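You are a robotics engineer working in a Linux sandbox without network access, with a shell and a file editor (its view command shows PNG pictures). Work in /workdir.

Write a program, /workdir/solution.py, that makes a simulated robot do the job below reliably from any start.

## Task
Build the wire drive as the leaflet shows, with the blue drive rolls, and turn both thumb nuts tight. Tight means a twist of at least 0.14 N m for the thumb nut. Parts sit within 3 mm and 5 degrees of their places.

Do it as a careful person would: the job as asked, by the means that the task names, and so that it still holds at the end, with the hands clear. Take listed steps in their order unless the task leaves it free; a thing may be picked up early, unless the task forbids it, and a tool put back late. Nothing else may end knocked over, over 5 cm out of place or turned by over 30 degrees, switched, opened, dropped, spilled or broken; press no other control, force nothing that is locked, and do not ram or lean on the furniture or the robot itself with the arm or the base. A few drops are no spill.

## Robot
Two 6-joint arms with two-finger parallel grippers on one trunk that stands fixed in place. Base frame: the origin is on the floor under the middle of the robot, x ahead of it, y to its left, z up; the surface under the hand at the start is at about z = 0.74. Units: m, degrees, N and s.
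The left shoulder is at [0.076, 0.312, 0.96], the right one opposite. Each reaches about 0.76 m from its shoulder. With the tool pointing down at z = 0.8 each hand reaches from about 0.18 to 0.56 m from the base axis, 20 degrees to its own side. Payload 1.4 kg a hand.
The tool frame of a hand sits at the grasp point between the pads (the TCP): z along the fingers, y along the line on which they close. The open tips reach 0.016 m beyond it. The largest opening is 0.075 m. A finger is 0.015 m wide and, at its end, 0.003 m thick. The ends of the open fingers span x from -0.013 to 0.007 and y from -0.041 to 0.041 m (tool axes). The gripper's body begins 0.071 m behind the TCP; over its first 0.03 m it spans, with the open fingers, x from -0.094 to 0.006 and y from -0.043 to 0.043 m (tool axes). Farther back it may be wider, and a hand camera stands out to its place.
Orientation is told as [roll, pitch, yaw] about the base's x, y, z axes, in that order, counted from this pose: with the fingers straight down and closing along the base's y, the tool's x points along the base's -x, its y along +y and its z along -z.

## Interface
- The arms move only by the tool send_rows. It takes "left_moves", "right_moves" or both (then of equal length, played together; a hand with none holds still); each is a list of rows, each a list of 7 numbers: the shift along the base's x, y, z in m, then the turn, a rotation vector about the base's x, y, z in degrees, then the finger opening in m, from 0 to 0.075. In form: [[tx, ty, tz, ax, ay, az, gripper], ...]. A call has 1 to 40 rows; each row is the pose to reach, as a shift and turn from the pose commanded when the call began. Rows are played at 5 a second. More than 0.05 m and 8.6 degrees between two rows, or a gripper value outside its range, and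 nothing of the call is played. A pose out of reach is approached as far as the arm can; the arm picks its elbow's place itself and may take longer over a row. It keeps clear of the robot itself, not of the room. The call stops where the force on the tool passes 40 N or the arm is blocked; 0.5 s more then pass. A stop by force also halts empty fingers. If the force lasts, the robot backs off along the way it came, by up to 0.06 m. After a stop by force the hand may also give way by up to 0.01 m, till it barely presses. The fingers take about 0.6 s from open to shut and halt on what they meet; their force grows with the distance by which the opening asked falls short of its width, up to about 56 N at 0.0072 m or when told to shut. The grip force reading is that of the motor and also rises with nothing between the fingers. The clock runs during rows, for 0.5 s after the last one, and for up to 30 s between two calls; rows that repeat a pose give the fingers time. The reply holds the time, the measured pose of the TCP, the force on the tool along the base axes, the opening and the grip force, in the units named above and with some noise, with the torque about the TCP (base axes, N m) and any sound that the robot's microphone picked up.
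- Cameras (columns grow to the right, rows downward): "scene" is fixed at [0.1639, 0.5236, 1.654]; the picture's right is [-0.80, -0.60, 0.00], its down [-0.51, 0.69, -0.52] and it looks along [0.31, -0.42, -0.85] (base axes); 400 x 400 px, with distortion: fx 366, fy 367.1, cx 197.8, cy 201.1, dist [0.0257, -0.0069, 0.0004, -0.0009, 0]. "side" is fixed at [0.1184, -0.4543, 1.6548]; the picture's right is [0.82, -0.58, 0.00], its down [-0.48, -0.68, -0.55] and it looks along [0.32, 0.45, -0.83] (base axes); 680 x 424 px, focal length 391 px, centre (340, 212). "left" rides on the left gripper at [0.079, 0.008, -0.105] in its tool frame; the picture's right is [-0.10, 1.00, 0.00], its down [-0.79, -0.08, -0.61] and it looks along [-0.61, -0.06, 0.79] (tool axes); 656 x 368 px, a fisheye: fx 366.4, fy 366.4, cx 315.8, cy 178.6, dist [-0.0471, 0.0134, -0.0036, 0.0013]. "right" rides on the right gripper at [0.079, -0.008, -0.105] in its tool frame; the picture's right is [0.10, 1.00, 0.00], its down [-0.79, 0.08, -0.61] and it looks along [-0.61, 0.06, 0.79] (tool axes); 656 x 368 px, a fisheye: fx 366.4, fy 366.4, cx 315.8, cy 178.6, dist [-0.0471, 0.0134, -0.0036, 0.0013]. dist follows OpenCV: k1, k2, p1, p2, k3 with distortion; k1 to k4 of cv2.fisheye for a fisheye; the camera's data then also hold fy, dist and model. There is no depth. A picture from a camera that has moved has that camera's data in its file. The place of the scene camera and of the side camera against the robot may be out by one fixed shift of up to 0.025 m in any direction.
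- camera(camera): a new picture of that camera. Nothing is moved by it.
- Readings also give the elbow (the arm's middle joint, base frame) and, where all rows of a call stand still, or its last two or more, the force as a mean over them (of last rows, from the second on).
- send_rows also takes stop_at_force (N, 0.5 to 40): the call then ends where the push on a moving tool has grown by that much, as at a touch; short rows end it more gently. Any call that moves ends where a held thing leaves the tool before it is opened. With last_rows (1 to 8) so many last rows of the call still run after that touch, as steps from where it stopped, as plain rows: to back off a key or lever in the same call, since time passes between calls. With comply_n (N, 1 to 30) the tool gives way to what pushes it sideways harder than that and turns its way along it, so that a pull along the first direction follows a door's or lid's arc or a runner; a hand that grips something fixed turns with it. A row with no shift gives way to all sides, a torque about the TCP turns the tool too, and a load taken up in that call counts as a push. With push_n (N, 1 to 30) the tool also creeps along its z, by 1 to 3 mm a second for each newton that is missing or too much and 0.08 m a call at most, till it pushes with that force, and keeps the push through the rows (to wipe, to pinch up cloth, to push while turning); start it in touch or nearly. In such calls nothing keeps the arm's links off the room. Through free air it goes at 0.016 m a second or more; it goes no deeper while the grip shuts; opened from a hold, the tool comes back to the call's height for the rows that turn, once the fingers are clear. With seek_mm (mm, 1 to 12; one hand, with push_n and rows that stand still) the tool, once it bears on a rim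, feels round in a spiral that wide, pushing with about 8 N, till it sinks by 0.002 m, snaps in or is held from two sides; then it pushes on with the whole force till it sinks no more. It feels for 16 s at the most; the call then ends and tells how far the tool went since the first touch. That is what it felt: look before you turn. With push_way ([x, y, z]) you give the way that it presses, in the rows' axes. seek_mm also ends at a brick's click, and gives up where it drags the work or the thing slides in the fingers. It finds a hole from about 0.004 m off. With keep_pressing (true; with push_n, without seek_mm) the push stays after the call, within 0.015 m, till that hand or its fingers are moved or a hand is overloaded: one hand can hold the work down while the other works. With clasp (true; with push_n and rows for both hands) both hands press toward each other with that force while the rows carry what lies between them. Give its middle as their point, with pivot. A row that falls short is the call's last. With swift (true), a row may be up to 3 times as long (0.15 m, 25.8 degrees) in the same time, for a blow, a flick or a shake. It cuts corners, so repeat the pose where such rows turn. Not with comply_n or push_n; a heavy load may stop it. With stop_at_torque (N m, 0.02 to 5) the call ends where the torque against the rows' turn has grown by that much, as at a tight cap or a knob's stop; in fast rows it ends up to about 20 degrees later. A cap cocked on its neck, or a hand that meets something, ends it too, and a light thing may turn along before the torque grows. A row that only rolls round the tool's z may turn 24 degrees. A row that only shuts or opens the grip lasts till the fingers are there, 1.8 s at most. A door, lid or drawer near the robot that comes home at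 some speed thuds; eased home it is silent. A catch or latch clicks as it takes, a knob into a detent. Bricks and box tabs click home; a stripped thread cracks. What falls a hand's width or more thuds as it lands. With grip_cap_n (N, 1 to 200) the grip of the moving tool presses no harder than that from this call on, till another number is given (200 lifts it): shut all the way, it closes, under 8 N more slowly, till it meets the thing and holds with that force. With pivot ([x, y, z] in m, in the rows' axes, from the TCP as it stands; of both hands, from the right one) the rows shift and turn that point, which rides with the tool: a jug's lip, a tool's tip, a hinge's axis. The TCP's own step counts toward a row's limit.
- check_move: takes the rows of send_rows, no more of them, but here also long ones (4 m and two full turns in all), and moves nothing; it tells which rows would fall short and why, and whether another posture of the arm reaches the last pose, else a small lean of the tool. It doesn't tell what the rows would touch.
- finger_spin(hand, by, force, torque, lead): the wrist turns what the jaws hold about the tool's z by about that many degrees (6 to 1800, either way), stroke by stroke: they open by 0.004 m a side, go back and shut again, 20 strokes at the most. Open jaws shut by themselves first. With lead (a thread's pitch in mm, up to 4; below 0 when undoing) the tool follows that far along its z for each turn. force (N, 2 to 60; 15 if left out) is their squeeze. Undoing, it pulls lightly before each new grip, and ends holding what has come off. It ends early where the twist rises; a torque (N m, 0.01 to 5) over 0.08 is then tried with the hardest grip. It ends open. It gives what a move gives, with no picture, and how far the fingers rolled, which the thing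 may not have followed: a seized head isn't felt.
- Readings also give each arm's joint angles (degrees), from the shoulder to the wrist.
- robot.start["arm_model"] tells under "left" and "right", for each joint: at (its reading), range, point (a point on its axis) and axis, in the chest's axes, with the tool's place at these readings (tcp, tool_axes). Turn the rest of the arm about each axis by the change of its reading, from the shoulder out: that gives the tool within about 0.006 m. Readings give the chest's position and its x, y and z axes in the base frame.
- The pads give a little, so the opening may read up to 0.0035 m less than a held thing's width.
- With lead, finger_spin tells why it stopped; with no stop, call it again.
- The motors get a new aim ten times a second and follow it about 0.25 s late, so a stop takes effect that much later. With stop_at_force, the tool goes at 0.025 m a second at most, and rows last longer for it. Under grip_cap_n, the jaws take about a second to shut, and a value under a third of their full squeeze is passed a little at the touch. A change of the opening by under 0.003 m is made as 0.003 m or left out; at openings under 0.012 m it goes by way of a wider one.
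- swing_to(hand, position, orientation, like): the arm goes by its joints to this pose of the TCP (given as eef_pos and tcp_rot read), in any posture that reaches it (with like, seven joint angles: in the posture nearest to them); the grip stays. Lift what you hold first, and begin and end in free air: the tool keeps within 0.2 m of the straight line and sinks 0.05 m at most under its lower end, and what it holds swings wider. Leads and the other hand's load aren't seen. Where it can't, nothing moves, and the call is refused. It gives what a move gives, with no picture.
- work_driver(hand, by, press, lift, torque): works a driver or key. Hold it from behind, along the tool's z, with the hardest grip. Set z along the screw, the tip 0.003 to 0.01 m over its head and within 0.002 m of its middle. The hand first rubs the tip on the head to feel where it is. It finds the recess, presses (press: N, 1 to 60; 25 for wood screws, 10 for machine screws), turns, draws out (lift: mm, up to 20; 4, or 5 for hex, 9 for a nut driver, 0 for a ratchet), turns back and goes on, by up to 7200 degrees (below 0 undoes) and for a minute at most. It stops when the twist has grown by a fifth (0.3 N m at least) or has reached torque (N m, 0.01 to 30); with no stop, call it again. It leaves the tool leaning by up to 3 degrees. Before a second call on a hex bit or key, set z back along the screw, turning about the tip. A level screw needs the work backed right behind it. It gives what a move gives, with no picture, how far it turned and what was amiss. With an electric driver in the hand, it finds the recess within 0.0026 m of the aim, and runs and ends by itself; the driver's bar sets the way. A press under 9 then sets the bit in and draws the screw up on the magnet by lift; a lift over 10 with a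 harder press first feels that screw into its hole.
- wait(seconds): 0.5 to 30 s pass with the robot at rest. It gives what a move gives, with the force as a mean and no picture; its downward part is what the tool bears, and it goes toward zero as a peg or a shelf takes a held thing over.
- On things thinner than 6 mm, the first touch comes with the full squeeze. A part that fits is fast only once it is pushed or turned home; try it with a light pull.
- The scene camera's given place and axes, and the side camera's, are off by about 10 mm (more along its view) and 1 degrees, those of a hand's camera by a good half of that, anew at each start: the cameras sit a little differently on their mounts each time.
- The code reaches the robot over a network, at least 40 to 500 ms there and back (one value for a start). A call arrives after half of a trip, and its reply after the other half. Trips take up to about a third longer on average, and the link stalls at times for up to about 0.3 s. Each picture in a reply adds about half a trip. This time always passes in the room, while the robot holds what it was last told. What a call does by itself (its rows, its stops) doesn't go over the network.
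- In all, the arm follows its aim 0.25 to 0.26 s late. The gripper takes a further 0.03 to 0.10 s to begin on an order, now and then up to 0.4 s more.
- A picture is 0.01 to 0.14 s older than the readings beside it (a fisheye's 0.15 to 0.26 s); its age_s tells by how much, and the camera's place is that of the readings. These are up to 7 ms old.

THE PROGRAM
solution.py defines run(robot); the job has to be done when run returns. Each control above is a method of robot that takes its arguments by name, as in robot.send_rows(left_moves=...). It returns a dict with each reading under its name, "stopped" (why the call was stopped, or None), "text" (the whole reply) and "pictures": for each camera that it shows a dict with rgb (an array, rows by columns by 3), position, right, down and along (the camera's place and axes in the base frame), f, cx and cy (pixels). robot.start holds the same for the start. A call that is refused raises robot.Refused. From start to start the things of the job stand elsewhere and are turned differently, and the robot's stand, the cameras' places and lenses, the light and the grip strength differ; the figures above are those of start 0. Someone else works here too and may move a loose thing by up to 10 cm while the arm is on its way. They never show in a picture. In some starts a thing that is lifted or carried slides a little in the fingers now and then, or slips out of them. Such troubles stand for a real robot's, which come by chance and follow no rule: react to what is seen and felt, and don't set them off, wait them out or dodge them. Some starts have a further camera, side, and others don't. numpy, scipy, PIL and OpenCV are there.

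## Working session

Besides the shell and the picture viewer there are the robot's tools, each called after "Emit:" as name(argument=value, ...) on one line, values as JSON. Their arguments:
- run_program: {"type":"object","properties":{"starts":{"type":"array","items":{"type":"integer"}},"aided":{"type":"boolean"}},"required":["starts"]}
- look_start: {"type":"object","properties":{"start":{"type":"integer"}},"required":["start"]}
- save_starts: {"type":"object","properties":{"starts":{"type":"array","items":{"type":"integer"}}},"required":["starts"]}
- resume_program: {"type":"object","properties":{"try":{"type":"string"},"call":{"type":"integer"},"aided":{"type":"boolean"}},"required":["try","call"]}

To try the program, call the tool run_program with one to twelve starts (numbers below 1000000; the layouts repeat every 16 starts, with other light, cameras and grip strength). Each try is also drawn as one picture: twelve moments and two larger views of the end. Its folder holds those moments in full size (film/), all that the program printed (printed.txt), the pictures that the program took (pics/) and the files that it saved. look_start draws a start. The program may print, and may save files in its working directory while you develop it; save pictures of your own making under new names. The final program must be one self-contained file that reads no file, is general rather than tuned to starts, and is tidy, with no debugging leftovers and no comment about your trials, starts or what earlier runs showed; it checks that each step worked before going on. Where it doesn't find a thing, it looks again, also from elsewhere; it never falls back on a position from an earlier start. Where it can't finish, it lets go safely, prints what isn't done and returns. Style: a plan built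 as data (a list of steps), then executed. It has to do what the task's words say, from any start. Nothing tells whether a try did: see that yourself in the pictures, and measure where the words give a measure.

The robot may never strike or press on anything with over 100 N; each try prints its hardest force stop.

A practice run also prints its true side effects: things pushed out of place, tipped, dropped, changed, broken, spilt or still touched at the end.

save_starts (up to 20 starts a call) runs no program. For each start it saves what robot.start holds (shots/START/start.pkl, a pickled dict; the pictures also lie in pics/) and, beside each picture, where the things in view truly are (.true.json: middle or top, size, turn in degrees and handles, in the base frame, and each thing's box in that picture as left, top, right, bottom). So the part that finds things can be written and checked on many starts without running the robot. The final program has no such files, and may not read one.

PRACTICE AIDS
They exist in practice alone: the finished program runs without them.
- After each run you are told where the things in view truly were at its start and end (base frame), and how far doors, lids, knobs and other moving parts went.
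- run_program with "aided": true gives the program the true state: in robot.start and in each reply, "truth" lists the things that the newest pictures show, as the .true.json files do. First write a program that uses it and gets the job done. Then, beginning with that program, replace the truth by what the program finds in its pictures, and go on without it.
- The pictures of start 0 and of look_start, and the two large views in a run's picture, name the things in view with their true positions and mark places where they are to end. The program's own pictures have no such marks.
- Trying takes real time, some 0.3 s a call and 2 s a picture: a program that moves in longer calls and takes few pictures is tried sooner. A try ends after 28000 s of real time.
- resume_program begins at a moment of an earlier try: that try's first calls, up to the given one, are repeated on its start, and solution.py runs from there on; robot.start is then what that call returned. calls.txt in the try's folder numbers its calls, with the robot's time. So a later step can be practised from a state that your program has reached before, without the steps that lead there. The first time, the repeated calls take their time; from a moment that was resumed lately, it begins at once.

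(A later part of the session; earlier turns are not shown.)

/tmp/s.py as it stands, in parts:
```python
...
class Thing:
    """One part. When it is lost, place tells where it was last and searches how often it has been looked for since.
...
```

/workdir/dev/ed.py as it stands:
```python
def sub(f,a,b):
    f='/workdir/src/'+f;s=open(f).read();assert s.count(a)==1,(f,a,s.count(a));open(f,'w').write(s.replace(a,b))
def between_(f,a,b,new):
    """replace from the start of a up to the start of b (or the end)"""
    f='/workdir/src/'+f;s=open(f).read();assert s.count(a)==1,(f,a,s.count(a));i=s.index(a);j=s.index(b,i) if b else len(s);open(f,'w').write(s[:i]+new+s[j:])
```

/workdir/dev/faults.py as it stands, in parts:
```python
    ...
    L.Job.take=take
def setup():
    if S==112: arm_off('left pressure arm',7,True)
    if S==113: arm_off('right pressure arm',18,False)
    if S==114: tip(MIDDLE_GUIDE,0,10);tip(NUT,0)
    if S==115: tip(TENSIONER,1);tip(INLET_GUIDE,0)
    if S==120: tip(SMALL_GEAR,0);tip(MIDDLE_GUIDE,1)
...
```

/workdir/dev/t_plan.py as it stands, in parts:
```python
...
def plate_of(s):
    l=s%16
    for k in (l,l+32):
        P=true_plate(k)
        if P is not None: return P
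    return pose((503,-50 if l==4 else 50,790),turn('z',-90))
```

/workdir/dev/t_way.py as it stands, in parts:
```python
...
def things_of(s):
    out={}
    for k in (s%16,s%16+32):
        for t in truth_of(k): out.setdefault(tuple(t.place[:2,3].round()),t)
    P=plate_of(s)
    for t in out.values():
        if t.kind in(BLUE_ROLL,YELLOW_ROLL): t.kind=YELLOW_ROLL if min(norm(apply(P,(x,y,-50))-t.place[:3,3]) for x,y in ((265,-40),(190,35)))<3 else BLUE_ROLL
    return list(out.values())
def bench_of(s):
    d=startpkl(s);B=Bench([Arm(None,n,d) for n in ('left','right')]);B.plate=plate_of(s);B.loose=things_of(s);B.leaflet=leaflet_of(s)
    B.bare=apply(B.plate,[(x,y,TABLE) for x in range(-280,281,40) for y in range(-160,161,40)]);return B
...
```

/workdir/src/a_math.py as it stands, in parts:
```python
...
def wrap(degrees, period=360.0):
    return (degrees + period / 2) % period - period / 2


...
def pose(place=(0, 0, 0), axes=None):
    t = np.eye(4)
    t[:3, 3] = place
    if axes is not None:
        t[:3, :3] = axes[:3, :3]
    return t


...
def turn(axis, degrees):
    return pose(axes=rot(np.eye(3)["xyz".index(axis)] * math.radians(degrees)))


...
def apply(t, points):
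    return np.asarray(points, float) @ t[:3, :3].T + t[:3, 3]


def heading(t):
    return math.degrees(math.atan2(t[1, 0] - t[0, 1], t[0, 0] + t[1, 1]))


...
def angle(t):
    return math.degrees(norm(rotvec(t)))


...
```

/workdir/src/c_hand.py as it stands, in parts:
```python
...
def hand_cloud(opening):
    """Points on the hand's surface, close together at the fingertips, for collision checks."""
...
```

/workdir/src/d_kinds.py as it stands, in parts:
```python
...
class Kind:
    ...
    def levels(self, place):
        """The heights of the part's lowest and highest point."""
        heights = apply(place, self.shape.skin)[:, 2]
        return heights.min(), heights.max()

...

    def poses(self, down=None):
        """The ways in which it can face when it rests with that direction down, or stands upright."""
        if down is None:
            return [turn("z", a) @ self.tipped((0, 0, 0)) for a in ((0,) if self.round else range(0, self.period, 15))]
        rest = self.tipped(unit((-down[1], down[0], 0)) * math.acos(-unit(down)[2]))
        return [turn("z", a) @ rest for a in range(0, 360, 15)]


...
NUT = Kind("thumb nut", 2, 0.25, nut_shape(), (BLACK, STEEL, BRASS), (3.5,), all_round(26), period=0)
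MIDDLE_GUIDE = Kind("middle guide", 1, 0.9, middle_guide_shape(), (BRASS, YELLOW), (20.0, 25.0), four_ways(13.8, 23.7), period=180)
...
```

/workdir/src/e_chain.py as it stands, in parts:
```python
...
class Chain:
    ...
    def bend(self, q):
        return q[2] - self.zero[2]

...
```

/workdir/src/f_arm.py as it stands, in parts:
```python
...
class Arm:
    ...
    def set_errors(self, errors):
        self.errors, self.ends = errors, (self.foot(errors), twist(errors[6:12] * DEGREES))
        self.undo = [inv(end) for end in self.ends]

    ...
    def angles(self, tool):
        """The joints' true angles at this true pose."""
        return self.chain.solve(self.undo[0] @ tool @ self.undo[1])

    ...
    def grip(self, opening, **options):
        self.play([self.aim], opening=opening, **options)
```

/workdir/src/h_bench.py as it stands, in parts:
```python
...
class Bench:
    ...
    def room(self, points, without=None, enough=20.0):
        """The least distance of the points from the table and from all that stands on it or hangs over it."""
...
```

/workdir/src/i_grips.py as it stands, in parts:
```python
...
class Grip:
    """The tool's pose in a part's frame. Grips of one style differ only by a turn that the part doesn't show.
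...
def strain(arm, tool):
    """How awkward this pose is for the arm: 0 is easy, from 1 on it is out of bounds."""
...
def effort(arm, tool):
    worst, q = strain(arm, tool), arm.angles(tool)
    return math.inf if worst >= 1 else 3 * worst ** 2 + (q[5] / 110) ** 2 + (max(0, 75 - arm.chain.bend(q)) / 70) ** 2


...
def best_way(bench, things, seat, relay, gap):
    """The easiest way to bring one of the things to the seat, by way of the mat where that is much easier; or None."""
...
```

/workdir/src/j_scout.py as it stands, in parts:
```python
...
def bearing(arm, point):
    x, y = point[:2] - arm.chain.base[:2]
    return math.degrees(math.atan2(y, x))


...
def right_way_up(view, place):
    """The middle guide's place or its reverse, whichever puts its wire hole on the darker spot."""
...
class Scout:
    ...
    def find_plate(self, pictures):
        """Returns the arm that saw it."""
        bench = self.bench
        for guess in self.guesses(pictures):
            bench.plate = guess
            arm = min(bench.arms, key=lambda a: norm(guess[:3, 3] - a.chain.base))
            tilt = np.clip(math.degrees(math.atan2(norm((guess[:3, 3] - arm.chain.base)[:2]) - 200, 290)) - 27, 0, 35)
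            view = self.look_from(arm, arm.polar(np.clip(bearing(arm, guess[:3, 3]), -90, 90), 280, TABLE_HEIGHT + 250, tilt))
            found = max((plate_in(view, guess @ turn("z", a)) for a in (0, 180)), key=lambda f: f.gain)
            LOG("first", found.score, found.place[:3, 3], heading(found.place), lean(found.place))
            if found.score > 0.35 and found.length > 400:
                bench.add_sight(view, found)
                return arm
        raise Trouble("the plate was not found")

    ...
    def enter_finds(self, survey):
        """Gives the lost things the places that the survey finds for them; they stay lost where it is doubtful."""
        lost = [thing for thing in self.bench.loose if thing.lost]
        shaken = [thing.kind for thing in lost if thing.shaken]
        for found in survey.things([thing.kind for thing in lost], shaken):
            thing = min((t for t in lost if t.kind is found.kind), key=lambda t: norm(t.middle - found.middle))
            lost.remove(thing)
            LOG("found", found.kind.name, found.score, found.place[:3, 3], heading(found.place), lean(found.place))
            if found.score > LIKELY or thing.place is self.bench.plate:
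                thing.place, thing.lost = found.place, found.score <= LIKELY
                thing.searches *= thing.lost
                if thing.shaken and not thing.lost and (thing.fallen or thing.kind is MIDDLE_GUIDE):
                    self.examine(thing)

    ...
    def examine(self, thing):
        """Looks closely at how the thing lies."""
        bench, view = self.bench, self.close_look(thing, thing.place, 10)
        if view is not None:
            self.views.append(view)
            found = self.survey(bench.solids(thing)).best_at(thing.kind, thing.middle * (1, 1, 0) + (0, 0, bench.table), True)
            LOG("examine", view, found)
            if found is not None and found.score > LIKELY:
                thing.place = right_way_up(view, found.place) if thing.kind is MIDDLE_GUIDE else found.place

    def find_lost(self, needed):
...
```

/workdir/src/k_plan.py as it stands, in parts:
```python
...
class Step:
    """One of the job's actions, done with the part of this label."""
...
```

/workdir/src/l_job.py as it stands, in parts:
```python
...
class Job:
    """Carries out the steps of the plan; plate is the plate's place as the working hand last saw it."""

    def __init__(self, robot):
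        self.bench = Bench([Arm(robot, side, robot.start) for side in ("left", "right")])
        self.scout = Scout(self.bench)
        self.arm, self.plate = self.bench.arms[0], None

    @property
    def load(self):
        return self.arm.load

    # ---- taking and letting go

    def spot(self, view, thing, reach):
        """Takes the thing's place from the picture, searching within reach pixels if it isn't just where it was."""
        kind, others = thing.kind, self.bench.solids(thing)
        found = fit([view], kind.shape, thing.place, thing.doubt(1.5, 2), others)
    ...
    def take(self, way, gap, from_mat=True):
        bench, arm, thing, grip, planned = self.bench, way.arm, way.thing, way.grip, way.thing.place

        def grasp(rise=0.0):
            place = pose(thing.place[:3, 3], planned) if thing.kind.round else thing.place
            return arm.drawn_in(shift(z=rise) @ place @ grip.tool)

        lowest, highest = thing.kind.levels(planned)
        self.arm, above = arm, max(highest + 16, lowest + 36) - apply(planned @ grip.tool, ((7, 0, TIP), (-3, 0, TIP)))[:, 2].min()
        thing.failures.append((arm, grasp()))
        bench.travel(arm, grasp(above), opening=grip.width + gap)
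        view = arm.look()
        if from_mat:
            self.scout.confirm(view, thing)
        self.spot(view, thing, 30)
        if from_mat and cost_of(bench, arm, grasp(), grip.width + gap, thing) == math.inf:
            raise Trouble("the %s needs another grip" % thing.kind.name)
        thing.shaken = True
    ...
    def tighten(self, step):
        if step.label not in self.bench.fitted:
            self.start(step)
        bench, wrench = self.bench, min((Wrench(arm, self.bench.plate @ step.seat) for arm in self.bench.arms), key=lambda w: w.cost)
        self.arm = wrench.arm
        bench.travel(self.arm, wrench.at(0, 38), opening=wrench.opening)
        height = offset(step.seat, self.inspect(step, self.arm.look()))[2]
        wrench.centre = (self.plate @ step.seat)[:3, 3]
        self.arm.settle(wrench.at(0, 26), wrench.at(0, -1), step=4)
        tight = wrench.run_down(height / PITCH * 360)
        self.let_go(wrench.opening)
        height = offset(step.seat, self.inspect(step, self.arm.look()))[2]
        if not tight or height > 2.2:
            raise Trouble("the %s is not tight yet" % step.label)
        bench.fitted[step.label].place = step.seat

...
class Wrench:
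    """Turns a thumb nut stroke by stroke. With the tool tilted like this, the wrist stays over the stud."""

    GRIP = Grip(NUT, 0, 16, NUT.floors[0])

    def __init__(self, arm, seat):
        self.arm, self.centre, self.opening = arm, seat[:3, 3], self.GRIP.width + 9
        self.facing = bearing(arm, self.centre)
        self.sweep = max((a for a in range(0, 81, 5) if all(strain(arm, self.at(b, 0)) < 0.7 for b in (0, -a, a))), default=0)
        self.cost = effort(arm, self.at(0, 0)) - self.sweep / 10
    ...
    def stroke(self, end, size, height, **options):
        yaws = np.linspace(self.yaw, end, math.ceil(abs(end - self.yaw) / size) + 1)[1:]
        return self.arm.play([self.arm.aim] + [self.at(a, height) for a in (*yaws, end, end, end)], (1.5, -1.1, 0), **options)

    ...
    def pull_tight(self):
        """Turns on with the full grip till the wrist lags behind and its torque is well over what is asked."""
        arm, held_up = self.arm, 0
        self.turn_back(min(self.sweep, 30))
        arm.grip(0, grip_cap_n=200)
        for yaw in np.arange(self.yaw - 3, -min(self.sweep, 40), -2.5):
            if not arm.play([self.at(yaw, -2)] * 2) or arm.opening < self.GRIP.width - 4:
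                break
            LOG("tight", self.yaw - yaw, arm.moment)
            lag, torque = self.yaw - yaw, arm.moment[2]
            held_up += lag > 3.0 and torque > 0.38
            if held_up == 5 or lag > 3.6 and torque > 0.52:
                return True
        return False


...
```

```bash
cd /workdir/dev; cat > t_way2.py <<'E'
from t_way import *
def plan(s,w):
    B=bench_of(s);t0=time.time();out=[]
    for a in B.arms: a.set_errors(USUAL_ERRORS+ERROR_SPREADS[:,3]*w/3)
    for st in PLAN[:15]:
        if st.action=='tighten':
            wr=min((Wrench(a,B.plate@st.seat) for a in B.arms),key=lambda w:w.cost);out.append('W %s%d'%(wr.arm.side[0],wr.sweep));continue
        k=st.kind;o=''
        for relay in (True,False):
            for gap in (PICKING_GAP,TIGHT_GAP):
                if x:=best_way(B,[t for t in B.loose if t.kind is k],B.plate@st.seat@turn('z',st.swing),relay,gap): break
            if x is None: o+='NONE';break
            b=lambda p:x.arm.chain.bend(x.arm.angles(p@x.grip.tool))
            o+='%s%d:%.0f>%.0f(%.1f) '%(x.arm.side[0],x.grip.tilt,b(x.thing.place),b(x.end),x.cost)
            if x.final: B.loose.remove(x.thing);break
            x.thing.place=x.end
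        B.fitted[st.label]=Thing(k,st.seat);out.append(''.join(x[0] for x in st.label.split()).upper()+' '+o)
    print(s,w,'%.0fs'%(time.time()-t0),'| '.join(out),flush=True)
if __name__=='__main__':
    w=float(sys.argv[1])
    for s in map(int,sys.argv[2:]): plan(s,w)
E
(timeout 560 python3 t_way2.py 6.5 $(seq 0 15) > ../v/w_p.txt &
timeout 560 python3 t_way2.py -6.5 $(seq 0 15) > ../v/w_m.txt; wait); cat ../v/w_p.txt; echo; grep -c NONE ../v/w_m.txt; head -3 ../v/w_m.txt
```

```text
0 6.5 46s SG l16:82>61(0.2) | LLG l16:112>61(0.3) | RLG l16:113>48(0.4) | LBR l16:62>61(1.9) | RBR r24:76>48(2.6) | LTN l24:44>75(1.6) | W l80| RTN r24:117>53(1.5) | W l80| MG l24:79>48(3.2) | IG l0:93>38(5.1) | LPA l24:34>50(1.0) | RPA l32:54>40(1.6) | LT r28:44>115(4.0) l24:71>67(4.0) | RT r28:36>52(3.1) 
1 6.5 38s SG l16:107>61(0.2) | LLG l16:126>61(0.3) | RLG l28:71>72(1.5) | LBR r28:87>43(2.8) | RBR r40:39>62(5.0) | LTN r28:108>42(2.0) | W l80| RTN r24:94>54(1.5) | W l80| MG l24:65>48(3.0) | IG l16:71>54(3.8) | LPA l24:67>50(0.7) | RPA l32:58>40(1.6) | LT r24:42>107(4.1) l24:75>67(4.1) | RT r24:41>44(2.6) 
2 6.5 48s SG l16:92>61(0.2) | LLG l16:104>61(0.3) | RLG l16:117>48(0.4) | LBR r28:103>43(2.8) | RBR r24:56>48(2.6) | LTN r28:115>42(2.0) | W l80| RTN r24:32>54(1.8) | W l80| MG l24:57>49(3.1) | IG l-8:72>61(5.2) | LPA l24:66>50(0.7) | RPA l32:33>40(1.9) | LT r32:47>56(4.5) l16:110>53(4.3) | RT r36:38>118(2.9) r24:106>44(2.5) 
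3 6.5 51s SG l16:70>61(0.2) | LLG l16:99>61(0.3) | RLG l16:112>48(0.4) | LBR l24:36>73(2.6) | RBR r24:77>48(2.5) | LTN r28:124>42(2.0) | W l80| RTN r24:73>54(1.5) | W l80| MG l24:95>48(2.7) | IG l0:66>38(4.3) | LPA l36:35>72(2.1) | RPA l40:25>55(3.8) | LT r24:44>111(4.0) l24:69>67(4.1) | RT r48:35>118(4.9) r24:100>44(2.6) 
4 6.5 42s SG l24:99>51(0.6) | LLG r16:75>48(0.4) | RLG l28:116>43(1.1) | LBR r16:106>48(1.9) | RBR r16:58>60(2.0) | LTN r16:121>47(1.2) | W r80| RTN r24:37>75(1.7) | W r80| MG r16:27>38(4.0) | IG l24:55>41(4.1) | LPA l32:77>40(1.5) | RPA l28:45>69(1.3) r24:108>50(0.8) | LT r28:55>38(5.3) | RT r48:33>113(3.5) r24:85>67(2.2) 
5 6.5 57s SG l16:116>61(0.2) | LLG l16:76>61(0.3) | RLG l16:84>48(0.4) | LBR r28:97>42(2.8) | RBR r24:73>48(2.5) | LTN r28:125>42(2.1) | W l80| RTN r32:36>68(2.3) | W l80| MG l24:58>48(3.4) | IG l28:59>61(4.2) | LPA l24:41>50(0.9) | RPA l32:59>40(1.6) | LT r32:40>115(4.6) l24:69>67(4.4) | RT r32:39>107(3.8) r24:101>44(2.7) 
6 6.5 58s SG l16:52>61(0.3) | LLG l16:118>61(0.3) | RLG l16:101>48(0.4) | LBR l16:69>61(1.9) | RBR r24:69>48(2.5) | LTN l24:31>75(1.8) | W l80| RTN r24:82>53(1.5) | W l80| MG l24:66>48(3.3) | IG l16:67>54(3.4) | LPA l32:30>65(1.7) | RPA l44:26>43(4.9) | LT r24:48>97(4.1) l24:59>67(4.1) | RT r16:42>93(3.0) r24:101>44(2.6) 
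7 6.5 46s SG l16:110>61(0.2) | LLG l16:114>61(0.3) | RLG l16:90>48(0.4) | LBR l16:39>61(2.1) | RBR r24:80>48(2.5) | LTN r28:87>42(2.0) | W l80| RTN r24:134>54(1.5) | W l80| MG l24:50>49(3.6) | IG l16:96>54(3.8) | LPA l32:38>66(1.5) | RPA l40:33>55(6.4) | LT r28:40>113(4.3) l24:72>67(4.3) | RT r36:31>65(4.8) 
8 6.5 41s SG r8:75>106(0.0) | LLG r8:86>97(0.2) | RLG r24:45>126(0.7) | LBR r8:96>97(1.6) | RBR r-8:137>94(3.7) | LTN r0:123>86(1.2) | W r80| RTN r-8:132>89(2.4) | W r80| MG r8:62>99(3.8) | IG r16:71>93(2.6) | LPA r44:35>111(3.2) | RPA r24:33>103(1.3) | LT r0:78>69(3.4) | RT r16:118>114(3.6) 
9 6.5 56s SG l16:109>61(0.2) | LLG l16:107>61(0.3) | RLG l16:95>48(0.4) | LBR r28:97>43(2.8) | RBR r24:115>48(2.6) | LTN r28:130>42(2.0) | W l80| RTN r40:34>81(3.2) | W l80| MG l16:44>87(3.0) l24:98>49(2.7) | IG l0:96>38(4.9) | LPA l24:48>50(0.8) | RPA l32:32>40(2.1) | LT r16:71>91(4.0) l24:59>67(4.2) | RT r16:38>74(2.1) r24:86>44(2.4) 
10 6.5 59s SG l16:83>61(0.2) | LLG l16:113>61(0.3) | RLG l16:78>48(0.4) | LBR r28:90>43(2.8) | RBR r24:93>48(2.6) | LTN l24:48>75(1.5) | W l80| RTN r24:80>53(1.5) | W l80| MG l16:71>94(2.8) l24:101>48(2.8) | IG l16:100>54(3.4) | LPA l36:32>72(2.2) | RPA l36:24>48(3.1) | LT r24:41>109(4.3) l24:65>67(4.4) | RT r48:21>85(9.9) r24:58>44(2.8) 

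6
0 -6.5 38s SG l16:82>61(0.2) | LLG l16:112>61(0.3) | RLG l24:122>65(0.6) | LBR l16:62>61(1.9) | RBR r28:82>55(2.9) | LTN l28:54>82(1.7) | W l80| RTN r24:117>53(1.6) | W l0| MG l32:79>56(4.9) | IG l-8:78>61(5.0) | LPA l36:61>72(1.8) | RPA l40:68>55(3.0) | LT r36:61>123(4.2) l24:71>67(4.0) | RT r36:55>65(4.8) 
1 -6.5 26s SG l16:107>61(0.2) | LLG l16:126>61(0.3) | RLG l28:71>72(1.5) | LBR r32:92>52(3.2) | RBR r44:60>76(7.9) | LTN r32:113>52(2.2) | W l80| RTN r24:94>54(1.6) | W l0| MG l32:69>56(4.6) | IG l24:71>59(4.0) | LPA l28:73>58(0.9) | RPA l40:71>55(3.0) | LT r32:60>114(4.2) l24:75>67(4.1) | RT r32:59>59(3.4) 
2 -6.5 33s SG l16:92>61(0.2) | LLG l16:104>61(0.3) | RLG l24:126>65(0.7) | LBR r32:108>52(3.2) | RBR r28:64>55(2.9) | LTN r32:120>52(2.2) | W l80| RTN r36:61>75(2.4) | W l0| MG l32:61>56(4.7) | IG l-8:72>61(5.0) | LPA l28:73>58(0.9) | RPA l44:59>61(4.3) | LT r36:55>62(4.7) l24:117>67(4.3) | RT r44:56>125(4.0) r28:111>52(3.1) 
```

```bash
cd /workdir/dev; cat ../v/w_m.txt | cut -c1-400 | grep NONE; cat t_model4.py; ls -la ../v/data_*
```

```text
3 -6.5 33s SG l16:70>61(0.2) | LLG l16:99>61(0.3) | RLG l24:121>63(0.6) | LBR l28:47>78(3.0) | RBR r28:83>55(2.9) | LTN r32:128>52(2.2) | W l80| RTN r24:73>54(1.6) | W l0| MG l32:103>56(4.3) | IG l0:58>56(5.3) | LPA l48:60>133(2.1) l28:113>58(0.9) | RPA l52:50>71(8.9) | LT r32:61>119(4.1) l24:69>67(4.1) | RT NONE
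4 -6.5 23s SG l28:104>59(0.8) | LLG r24:86>63(0.6) | RLG l32:120>52(1.4) | LBR r24:116>63(2.3) | RBR r16:58>60(2.0) | LTN r24:129>63(1.4) | W r0| RTN r32:56>87(2.3) | W r80| MG r28:58>52(5.9) | IG l36:54>55(6.2) | LPA l40:87>56(2.5) | RPA l36:61>109(1.6) r28:64>58(1.1) | LT r36:69>54(7.2) | RT NONE
6 -6.5 41s SG l24:68>72(0.5) | LLG l16:118>61(0.3) | RLG l24:111>65(0.6) | LBR l16:69>61(1.9) | RBR r28:76>55(2.9) | LTN l32:52>87(2.1) | W l80| RTN r24:82>53(1.6) | W l0| MG l32:66>56(4.9) | IG l24:75>59(3.5) | LPA l44:58>83(3.7) | RPA NONE| LT r32:64>57(4.3) l24:116>67(4.2) | RT r44:75>94(3.9) r28:74>52(3.2) 
7 -6.5 40s SG l16:110>61(0.2) | LLG l16:114>61(0.3) | RLG l24:100>63(0.6) | LBR l24:58>73(2.3) | RBR r28:86>55(2.8) | LTN r32:93>52(2.2) | W l80| RTN r24:134>54(1.6) | W l0| MG l16:66>73(3.7) l32:86>56(4.4) | IG l24:96>59(4.0) | LPA l40:56>78(2.9) | RPA NONE| LT r36:58>120(4.5) l24:72>67(4.3) | RT r44:59>131(3.6) r28:115>52(3.0) 
10 -6.5 45s SG l16:83>61(0.2) | LLG l16:113>61(0.3) | RLG l24:90>63(0.6) | LBR r32:96>52(3.2) | RBR r28:99>55(3.0) | LTN l24:48>75(1.6) | W l80| RTN r24:80>53(1.6) | W l0| MG l16:71>87(3.7) l32:102>56(4.4) | IG l24:104>59(3.6) | LPA l48:57>122(2.2) l28:101>58(0.9) | RPA l48:53>66(5.9) | LT r32:59>117(4.5) l24:65>67(4.4) | RT NONE
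13 -6.5 34s SG l16:107>61(0.2) | LLG l16:80>61(0.3) | RLG l24:120>65(0.6) | LBR l16:53>61(1.9) | RBR r28:81>55(2.9) | LTN r36:56>59(2.6) | W l80| RTN r24:133>53(1.6) | W l0| MG l32:103>55(4.5) | IG l24:79>59(3.9) | LPA l32:59>65(1.3) | RPA l40:67>55(2.6) | LT r36:63>118(4.3) l24:83>67(4.0) | RT NONE
from lib import *
import lib as L
L.LOG=lambda *a:None
old='old' in sys.argv
if old:
    for _f in sorted(glob.glob('/workdir/bak/src_4/*.py')): exec(compile(open(_f).read(),_f,'exec'),vars(L))
class O: pass
allr=[]
for f in sorted(glob.glob('/workdir/v/data_*.pkl')):
    s,arms,out=pickle.load(open(f,'rb'));d=startpkl(s)
    L.mount_of=lambda *a:np.eye(4)
    B=L.Bench([L.Arm(None,n,d) for n in ('left','right')]);A={a.side:a for a in B.arms}
    first=out[0][1];cal=[o for o in out if o[1]==first][:6]+[o for o in out if o[1]!=first and (s==108 or o[0]>30)][:5]
    for k,side,ang,sn,w,sc in cal:
        v=O();v.arm=A[side];v.angles=v.readings=ang;v.tool=v.arm.true(ang,v.arm.errors);fd=O();fd.place=v.tool@inv(sn);fd.information=2*inv(inv(w)-inv(belief(0.3,0.1)))
        B.add_sight(v,fd)
    r=np.array([((inv(B.plate)@A[o[1]].true(o[2],A[o[1]].errors))-o[3])[:3,3] for o in out if (o[0]>85 or s==108) and o[3][2,3]<110])
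    n=norm(r,axis=1);allr+=list(n)
    print(s,B.plate[:3,3],'%.1f'%heading(B.plate),len(r),'median %.1f p90 %.1f max %.1f'%(np.median(n),np.percentile(n,90),n.max()),[a.errors[[3,12]].round(1) for a in B.arms])
print(np.percentile(allr,(50,75,90,97,99)))
-rw-r--r-- 1 agent agent 59209 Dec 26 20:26 ../v/data_045_start103.pkl
-rw-r--r-- 1 agent agent 78030 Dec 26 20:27 ../v/data_045_start109.pkl
-rw-r--r-- 1 agent agent 62738 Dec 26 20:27 ../v/data_046_start105.pkl
-rw-r--r-- 1 agent agent 67449 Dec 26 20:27 ../v/data_046_start106.pkl
-rw-r--r-- 1 agent agent 72150 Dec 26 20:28 ../v/data_046_start107.pkl
-rw-r--r-- 1 agent agent 13151 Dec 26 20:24 ../v/data_046_start108.pkl
-rw-r--r-- 1 agent agent 94491 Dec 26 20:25 ../v/data_046_start110.pkl
-rw-r--r-- 1 agent agent 56857 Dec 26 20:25 ../v/data_046_start111.pkl
-rw-r--r-- 1 agent agent 73907 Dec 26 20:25 ../v/data_046_start112.pkl
-rw-r--r-- 1 agent agent 60973 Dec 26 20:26 ../v/data_046_start113.pkl
-rw-r--r-- 1 agent agent 86263 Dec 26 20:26 ../v/data_046_start114.pkl
-rw-r--r-- 1 agent agent 68038 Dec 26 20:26 ../v/data_046_start115.pkl
-rw-r--r-- 1 agent agent 60385 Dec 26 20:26 ../v/data_046_start120.pkl
-rw-r--r-- 1 agent agent 64500 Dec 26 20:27 ../v/data_046_start125.pkl
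```

```bash
cd /workdir/dev; python3 t_model4.py; cat ../v/w_m.txt | wc -l
```

```text
103 [504.31  47.23 790.67] -89.9 81 median 1.5 p90 2.5 max 21.3 [array([-2.9, -7.3]), array([ 4.2, 23.2])]
109 [501.1   47.01 789.7 ] -90.0 103 median 1.4 p90 2.7 max 13.7 [array([0.1, 4.6]), array([ -4.7, -20. ])]
105 [501.69  50.14 788.95] -89.9 89 median 1.7 p90 3.4 max 5.2 [array([-0.5,  2.6]), array([-0.8,  0.4])]
106 [503.82  47.95 790.95] -89.9 93 median 1.6 p90 2.6 max 5.4 [array([ 2.5, 15.9]), array([ 1.1, 10.2])]
107 [505.09  49.95 790.45] -89.8 101 median 1.3 p90 2.6 max 4.2 [array([-1.5, -0.7]), array([ 2.8, 17.1])]
108 [501.85  50.7  790.15] -90.4 10 median 1.2 p90 1.8 max 2.3 [array([ 5.7, 30.6]), array([0.1, 4.4])]
110 [505.45  49.08 791.14] -90.3 136 median 1.5 p90 2.4 max 5.4 [array([ 5. , 27.1]), array([ 3.8, 23.1])]
111 [504.86  50.28 790.73] -90.0 78 median 1.1 p90 2.3 max 3.7 [array([-0.7,  1.2]), array([ 1.5, 12.3])]
112 [504.12  51.67 790.45] -89.8 99 median 1.8 p90 3.0 max 4.4 [array([-0.7,  0.7]), array([-1.4, -1.4])]
113 [503.45  50.89 791.17] -90.0 85 median 1.4 p90 2.5 max 3.1 [array([0.9, 8. ]), array([-0.7,  2.5])]
114 [505.67  48.07 790.71] -90.0 108 median 1.5 p90 2.7 max 7.7 [array([ 2.4, 15.2]), array([-1.4, -1. ])]
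115 [503.43  48.48 790.39] -89.9 94 median 1.5 p90 2.9 max 27.0 [array([ -5.3, -17.5]), array([ 3.2, 20.1])]
120 [ 392.15 -322.42  790.03] -135.1 85 median 1.2 p90 1.9 max 5.5 [array([-1.9, -2.8]), array([ 1.5, 10.7])]
125 [503.24  47.42 790.12] -90.3 88 median 1.5 p90 2.8 max 5.3 [array([0.3, 5.4]), array([ -4.6, -19.2])]
[1.46 2.01 2.68 3.51 5.04]
14
```

```bash
cd /workdir/dev; python3 - <<'E'
from t_way import *
for s in range(16):
    P=plate_of(s);print(s,heading(P),[(t.kind.name[:6],round(wrap(heading(t.place)-heading(P)))) for t in things_of(s) if not t.kind.round])
E
sed -n 1,124p ../src/c_parts.py | grep -n -A14 "def middle_guide_shape"; cat ../src/c_hand.py
```

```text
0 -90.0 [('left p', -10), ('tensio', 28), ('right ', -19), ('tensio', -34), ('middle', -9), ('inlet ', -24)]
1 -90.0 [('left p', 20), ('tensio', 5), ('right ', -26), ('tensio', -8), ('middle', 15), ('inlet ', -6)]
2 -90.0 [('left p', -2), ('tensio', 20), ('right ', -34), ('tensio', -35), ('middle', 15), ('inlet ', -25)]
3 -90.0 [('left p', -2), ('tensio', -16), ('right ', 34), ('tensio', -27), ('middle', 34), ('inlet ', -9)]
4 -90.0 [('left p', 29), ('tensio', -7), ('right ', -4), ('tensio', 6), ('middle', -33), ('inlet ', -7)]
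5 -90.0 [('left p', 4), ('tensio', -15), ('right ', 1), ('tensio', 4), ('middle', -13), ('inlet ', 38)]
6 -90.0 [('left p', -5), ('tensio', 31), ('right ', 26), ('tensio', 21), ('middle', -2), ('inlet ', 22)]
7 -90.0 [('left p', 4), ('tensio', -1), ('right ', 11), ('tensio', -25), ('middle', -16), ('inlet ', 0)]
8 -135.0 [('left p', 1), ('tensio', -18), ('right ', -2), ('tensio', -25), ('middle', 4), ('inlet ', 20)]
9 -90.0 [('left p', 7), ('tensio', 22), ('right ', -34), ('tensio', 19), ('middle', -28), ('inlet ', -37)]
10 -90.0 [('left p', -13), ('tensio', 8), ('right ', 11), ('tensio', 11), ('middle', -34), ('inlet ', 30)]
11 -90.0 [('left p', -26), ('tensio', 34), ('right ', -2), ('tensio', 0), ('middle', -22), ('inlet ', 26)]
12 -90.0 [('left p', 6), ('tensio', -3), ('right ', 21), ('tensio', 7), ('middle', -29), ('inlet ', -29)]
13 -90.0 [('left p', 35), ('tensio', 9), ('right ', -29), ('tensio', -9), ('middle', 13), ('inlet ', 7)]
14 -90.0 [('left p', 1), ('tensio', 12), ('right ', 7), ('tensio', -23), ('middle', -7), ('inlet ', -26)]
15 -90.0 [('left p', 8), ('tensio', -6), ('right ', 8), ('tensio', -20), ('middle', -21), ('inlet ', 2)]
65:def middle_guide_shape():
66-    s = Shape(1.2)
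67-    s.box((-11.85, 11.85), (-6.87, 6.87), (0.2, 33.8))
68-    return s.done()
69-
70-
71-def inlet_guide_shape():
72-    s = Shape(1.2)
73-    s.box((-9.78, 9.78), (-7.72, 7.72), (0.1, 33.9))
74-    s.cylinder((9.78, 0, 20.8), 1.7, 10.9, "x", rims=(1,))
75-    s.cylinder((-22, 0, 20.8), 4.5, 12.2, "x", rims=(1,), sides=False)
76-    s.cylinder((-22, 0, 20.8), 7.25, 3, "x", rims=(0,), sides=False)
77-    return s.done()
78-
79-


# ---------------------------------------------------------------- the hand, in its tool frame

TIP = 18.3
FINGER = {16.0: (-0.8, 2.7), -9.6: (0.7, 7.3), -26.0: (1.7, 14.1), -33.0: (2.1, 17.0),
          -40.0: (2.5, 19.9), -48.0: (3.0, 23.3), -62.0: (3.8, 23.3)}
FINGER_BLOCKS = (((7, 16.0), (-3, 16.0), (7, -9.6), (-28.6, -9.6)),
                 ((7, -9.6), (-28.6, -9.6), (-45, -26.0), (7, -48.0), (-45, -48.0), (7, -62.0), (-45, -62.0)),
                 ((-45, -26.0), (-75, -33.0), (-94, -40.0), (-94, -62.0), (-45, -62.0)))


@functools.lru_cache(maxsize=64)
def hand_shape(opening):
    """Both fingers at this opening, and the gripper's body."""
    s = Shape(1.0)
    for side in (-1, 1):
        def corner(x, z, outer):
            return x, side * (opening / 2 + FINGER[z][outer]), z

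        for block in FINGER_BLOCKS:
            s.block([corner(x, z, outer) for x, z in block for outer in (0, 1)])
        path = [corner(7, z, outer) for z, outer in ((-48.0, 0), (16.0, 0), (16.0, 1), (-9.6, 1), (-48.0, 1), (-62.0, 1))]
        for a, b in list(zip(path, path[1:])) + [(corner(-3, 16.0, 0), end) for end in (corner(7, 16.0, 0), corner(-45, -26.0, 0))]:
            s.line(a, b)
    s.box((-94, 7), (-opening / 2 - 23, opening / 2 + 23), (-72, -62), rims=(), sides=False)
    s.box((-94, 7), (-45, 45), (-101, -66), rims=(), sides=False)
    s.cylinder((-44, 0, -200), 31, 100, rims=(), sides=False)
    return s.done()


@functools.lru_cache(maxsize=64)
def hand_cloud(opening):
    """Points on the hand's surface, close together at the fingertips, for collision checks."""
    points = []
    heights = sorted(FINGER)
    for z in np.r_[TIP, 16:-12:-2.5, -14:-63:-6]:
        far = np.interp(z, (-40, -33, -26, 16), (-94, -75, -45, -3))
        xs = np.linspace(far, 7, max(4, min(9, int((7 - far) / 3.5))))
        for outer in (0, 1):
            y = opening / 2 + np.interp(z, heights, [FINGER[h][outer] for h in heights])
            points += [(x, side * y, z) for x in xs for side in (-1, 1)]
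    points += [(x, y, z) for x in np.linspace(-94, 7, 8) for y in np.linspace(-45, 45, 7) for z in (-64, -101)]
    points += [(79 + x, y, -105 + z) for x in (-16, 0, 16) for y in (-24, -12, 0, 12, 24) for z in (-16, 0, 16)]
    points += [(32 * math.cos(a) - 44, 32 * math.sin(a), z) for a in np.arange(10) * math.pi / 5 for z in range(-120, -221, -25)]
    return np.array(points)
```

View /workdir/start0/pics/000_side.png

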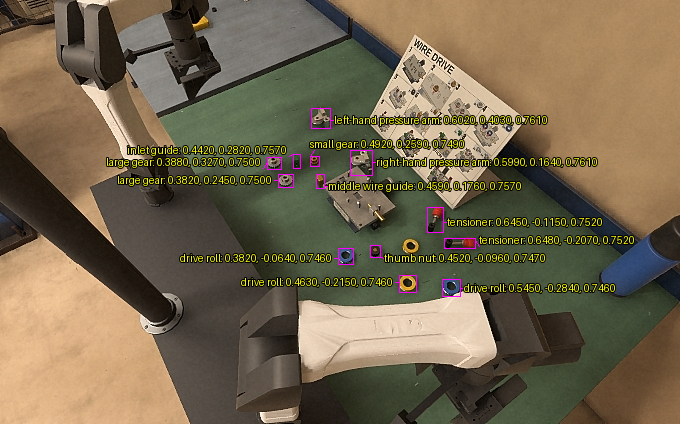

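```bash
cd /workdir/dev; python3 - <<'E'
from ed import *
sub('d_kinds.py','''    def poses(self, down=None):''','''    def like(self, place, old):
        """The pose or, if the part looks the same after half a turn, that one: whichever is nearer to the old."""
        return min((place @ turn("z", a) for a in range(0, 360, max(self.period, 180))), key=lambda p: angle(p @ inv(old)))

    def poses(self, down=None):''')
sub('j_scout.py','''                thing.place, thing.lost = found.place, found.score <= LIKELY''','''                thing.place, thing.lost = thing.kind.like(found.place, thing.place), found.score <= LIKELY''')
sub('j_scout.py','''                thing.place = right_way_up(view, found.place) if thing.kind is MIDDLE_GUIDE else found.place''','''                place = right_way_up(view, found.place) if thing.kind is MIDDLE_GUIDE else found.place
                thing.place = thing.kind.like(place, thing.place)''')
sub('l_job.py','''        lowest, highest = thing.kind.levels(planned)
        self.arm, above = arm, max(highest + 16, lowest + 36) - apply(planned @ grip.tool, ((7, 0, TIP), (-3, 0, TIP)))[:, 2].min()
''','''        (lowest, highest), cloud = thing.kind.levels(planned), hand_cloud(round(grip.width + gap))
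        rises = max(highest + 16, lowest + 36) - apply(planned @ grip.tool, cloud)[:, 2].min() + np.arange(0, 41, 10)
        self.arm, above = arm, next((rise for rise in rises if bench.room(apply(grasp(rise), cloud), thing) > 9), rises[0])
''')
sub('l_job.py','''        bench, wrench = self.bench, min((Wrench(arm, self.bench.plate @ step.seat) for arm in self.bench.arms), key=lambda w: w.cost)
''','''        bench = self.bench
        wrench = min((Wrench(arm, bench.plate @ step.seat, tilt) for arm in bench.arms for tilt in (16, 24, 32)), key=lambda w: w.cost)
''')
between_('l_job.py','''    """Turns a thumb nut stroke by stroke.''','''    @property
    def yaw''','''    """Turns a thumb nut stroke by stroke. At a tilt of 16 degrees the wrist stays over the stud; more tilt reaches farther."""

    def __init__(self, arm, seat, tilt):
        self.arm, self.centre, self.grip = arm, seat[:3, 3], Grip(NUT, 0, tilt, NUT.floors[0])
        self.facing, self.opening = bearing(arm, self.centre), self.grip.width + 9
        self.sweep = max((a for a in range(0, 81, 5) if all(strain(arm, self.at(b, 0)) < 0.7 for b in (0, -a, a))), default=0)
        self.cost = effort(arm, self.at(0, 0)) + (tilt - self.sweep / 2) / 5

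    def at(self, yaw, height):
        return pose(self.centre + (0, 0, height), turn("z", self.facing + yaw)) @ self.grip.tool

''')
sub('l_job.py','arm.opening < self.GRIP.width - 4','arm.opening < self.grip.width - 4')
E
grep -n "GRIP" ../src/*.py; cat > t_wr.py <<'E'
from t_way import *
for s in (0,4,8):
  B=bench_of(s)
  for wl,wr in ((0,0),(-5.3,3),(-5.3,-2),(-6.5,-6.5),(-3,-4.7),(6,6),(-8,-8)):
    for a,w in zip(B.arms,(wl,wr)): a.set_errors(USUAL_ERRORS+ERROR_SPREADS[:,3]*w/3)
    o=[]
    for l in ('left thumb nut','right thumb nut'):
        W=sorted((Wrench(a,B.plate@Step('x',l).seat,t) for a in B.arms for t in (16,24,32)),key=lambda w:w.cost)
        o.append(' '.join('%s%d:%d(%.1f)'%(w.arm.side[0],w.grip.tilt,w.sweep,w.cost) for w in W[:3]))
    print(s,wl,wr,'   |   '.join(o))
E
python3 t_wr.py
```

```text
0 0 0 l16:80(-4.8) l24:80(-3.2) l32:80(-1.6)   |   l16:80(-4.6) l24:80(-3.2) r24:75(-2.6)
0 -5.3 3 l16:80(-4.8) l24:80(-3.2) l32:80(-1.6)   |   r24:75(-2.6) r16:60(-2.4) l24:65(-1.7)
0 -5.3 -2 l16:80(-4.8) l24:80(-3.2) l32:80(-1.6)   |   l24:65(-1.7) r24:65(-1.6) l32:70(-0.6)
0 -6.5 -6.5 l16:80(-4.8) l24:80(-3.2) l32:80(-1.6)   |   l24:55(-0.7) l32:65(-0.1) r32:50(1.4)
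0 -3 -4.7 l16:80(-4.8) l24:80(-3.2) l32:80(-1.6)   |   l16:70(-3.6) l24:80(-3.2) l32:80(-1.6)
0 6 6 l16:80(-4.8) l24:80(-3.2) l32:80(-1.6)   |   l16:80(-4.6) l24:80(-3.2) r24:75(-2.6)
0 -8 -8 l16:55(-2.2) l24:70(-2.2) l32:75(-1.1)   |   l24:45(0.3) l32:55(0.9) r32:45(1.9)
4 0 0 r16:80(-4.6) r24:80(-3.2) l24:75(-2.6)   |   r16:80(-4.8) r24:80(-3.2) r32:80(-1.6)
4 -5.3 3 r16:80(-4.6) r24:80(-3.2) r32:80(-1.6)   |   r16:80(-4.8) r24:80(-3.2) r32:80(-1.6)
4 -5.3 -2 r16:80(-4.6) r24:80(-3.2) r32:80(-1.6)   |   r16:80(-4.8) r24:80(-3.2) r32:80(-1.6)
4 -6.5 -6.5 r24:55(-0.7) r32:65(-0.1) l32:50(1.4)   |   r16:80(-4.8) r24:80(-3.2) r32:80(-1.6)
4 -3 -4.7 r24:65(-1.7) l24:60(-1.1) r32:70(-0.6)   |   r16:80(-4.8) r24:80(-3.2) r32:80(-1.6)
4 6 6 r16:80(-4.6) r24:80(-3.2) l24:75(-2.6)   |   r16:80(-4.8) r24:80(-3.2) r32:80(-1.6)
4 -8 -8 r24:45(0.3) r32:55(0.9) l32:45(1.9)   |   r16:55(-2.2) r24:70(-2.2) r32:75(-1.1)
8 0 0 r16:80(-4.8) r24:80(-3.2) r32:80(-1.6)   |   r16:80(-4.8) r24:80(-3.2) r32:80(-1.5)
8 -5.3 3 r16:80(-4.8) r24:80(-3.2) r32:80(-1.6)   |   r16:80(-4.8) r24:80(-3.2) r32:80(-1.5)
8 -5.3 -2 r16:80(-4.8) r24:80(-3.2) r32:80(-1.6)   |   r16:80(-4.8) r24:80(-3.2) r32:80(-1.5)
8 -6.5 -6.5 r16:80(-4.8) r24:80(-3.2) r32:80(-1.6)   |   r16:80(-4.8) r24:80(-3.2) r32:80(-1.5)
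8 -3 -4.7 r16:80(-4.8) r24:80(-3.2) r32:80(-1.6)   |   r16:80(-4.8) r24:80(-3.2) r32:80(-1.5)
8 6 6 r16:80(-4.8) r24:80(-3.2) r32:80(-1.6)   |   r16:80(-4.8) r24:80(-3.2) r32:80(-1.5)
8 -8 -8 r16:80(-4.8) r24:80(-3.2) r32:80(-1.6)   |   r16:80(-4.8) r24:80(-3.2) r32:80(-1.5)
```

```bash
cd /workdir/dev; python3 - <<'E'
from ed import *
sub('l_job.py','for tilt in (16, 24, 32))','for tilt in (16, 24))')
sub('l_job.py','effort(arm, self.at(0, 0)) + (tilt - self.sweep / 2) / 5','effort(arm, self.at(0, 0)) + tilt / 2.5 - self.sweep / 10')
s=open('faults.py').read()
s=s.replace("def setup():\n","""def wrench_tilt():
    init=L.Wrench.__init__
    def f(w,arm,seat,tilt):
        init(w,arm,seat,tilt);w.cost-=10*(tilt==24)
    L.Wrench.__init__=f
def setup():
    if S==129: wrench_tilt()
""")
open('faults.py','w').write(s)
E
cat > t_real.py <<'E'
from t_way2 import *
import t_way2
W={7:(-2.9,4.2),13:(0.1,-5.3),9:(-.5,-.8),10:(2.5,1.1),11:(-1.5,2.8),12:(5.7,0),14:(5,3.8),15:(-.7,1.5),3:(-5.3,3.2)}
for s in map(int,sys.argv[1:]):
    b0=bench_of
    def bo(s):
        B=b0(s)
        for a,w in zip(B.arms,W[s]): a.set_errors(USUAL_ERRORS+ERROR_SPREADS[:,3]*w/3);a.set_errors=lambda e:None
        return B
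    t_way2.bench_of=bo;plan(s,0)
E
(python3 t_real.py 13 3 & python3 t_real.py 12 7; wait)
```

```text
Traceback (most recent call last):
  File "/workdir/dev/t_real.py", line 10, in <module>
    t_way2.bench_of=bo;plan(s,0)
                       ~~~~^^^^^
  File "/workdir/dev/t_way2.py", line 7, in plan
    wr=min((Wrench(a,B.plate@st.seat) for a in B.arms),key=lambda w:w.cost);out.append('W %s%d'%(wr.arm.side[0],wr.sweep));continue
  File "/workdir/dev/t_way2.py", line 7, in <genexpr>
    wr=min((Wrench(a,B.plate@st.seat) for a in B.arms),key=lambda w:w.cost);out.append('W %s%d'%(wr.arm.side[0],wr.sweep));continue
            ~~~~~~^^^^^^^^^^^^^^^^^^^
TypeError: Wrench.__init__() missing 1 required positional argument: 'tilt'
Traceback (most recent call last):
  File "/workdir/dev/t_real.py", line 10, in <module>
    t_way2.bench_of=bo;plan(s,0)
                       ~~~~^^^^^
  File "/workdir/dev/t_way2.py", line 7, in plan
    wr=min((Wrench(a,B.plate@st.seat) for a in B.arms),key=lambda w:w.cost);out.append('W %s%d'%(wr.arm.side[0],wr.sweep));continue
  File "/workdir/dev/t_way2.py", line 7, in <genexpr>
    wr=min((Wrench(a,B.plate@st.seat) for a in B.arms),key=lambda w:w.cost);out.append('W %s%d'%(wr.arm.side[0],wr.sweep));continue
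            ~~~~~~^^^^^^^^^^^^^^^^^^^
TypeError: Wrench.__init__() missing 1 required positional argument: 'tilt'
```

```bash
cd /workdir/dev; sed -i 's/Wrench(a,B.plate@st.seat) for a in B.arms/Wrench(a,B.plate@st.seat,t) for a in B.arms for t in (16,24)/' t_way2.py; (python3 t_real.py 13 & python3 t_real.py 3; wait);  (python3 t_real.py 12 & python3 t_real.py 7; wait)
```

```text
13 0 45s SG l16:107>61(0.2) | LLG l16:80>61(0.3) | RLG l16:111>48(0.4) | LBR l16:53>61(1.9) | RBR r28:81>55(2.8) | LTN r32:134>52(2.3) | W l80| RTN r36:56>75(2.4) | W l80| MG l24:98>48(3.0) | IG l16:78>54(3.7) | LPA l24:43>50(0.9) | RPA l32:54>40(1.6) | LT r36:63>118(4.3) l24:83>67(4.0) | RT NONE
3 0 50s SG l16:70>61(0.2) | LLG l16:99>61(0.3) | RLG l24:121>63(0.6) | LBR l28:47>78(2.8) | RBR r24:77>48(2.5) | LTN r28:124>42(2.0) | W l80| RTN r24:73>54(1.5) | W r60| MG l24:95>48(3.3) | IG l16:60>54(4.9) | LPA l44:53>83(3.9) | RPA l52:50>126(3.9) l36:110>48(2.1) | LT r24:44>111(4.0) l24:69>67(4.1) | RT r48:35>118(4.9) r24:100>44(2.6) 
12 0 38s SG l16:29>61(2.1) | LLG l16:109>61(0.3) | RLG l16:94>48(0.4) | LBR l16:56>61(2.1) | RBR r24:78>48(2.5) | LTN r28:89>42(2.0) | W l80| RTN r24:51>54(1.6) | W l80| MG l16:65>38(4.5) | IG l-8:57>61(5.2) | LPA l40:24>78(3.8) | RPA l32:57>40(1.7) | LT l28:36>73(5.2) | RT r24:45>44(2.7) 
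7 0 44s SG l16:110>61(0.2) | LLG l16:114>61(0.3) | RLG l16:90>48(0.4) | LBR l16:39>61(2.2) | RBR r24:80>48(2.5) | LTN r28:87>42(2.0) | W l80| RTN r24:134>54(1.5) | W l75| MG l24:50>49(3.6) | IG l16:96>54(3.8) | LPA l36:48>72(1.9) | RPA l40:33>55(8.1) | LT r28:40>113(4.3) l24:72>67(4.3) | RT r36:31>65(4.8) 
```

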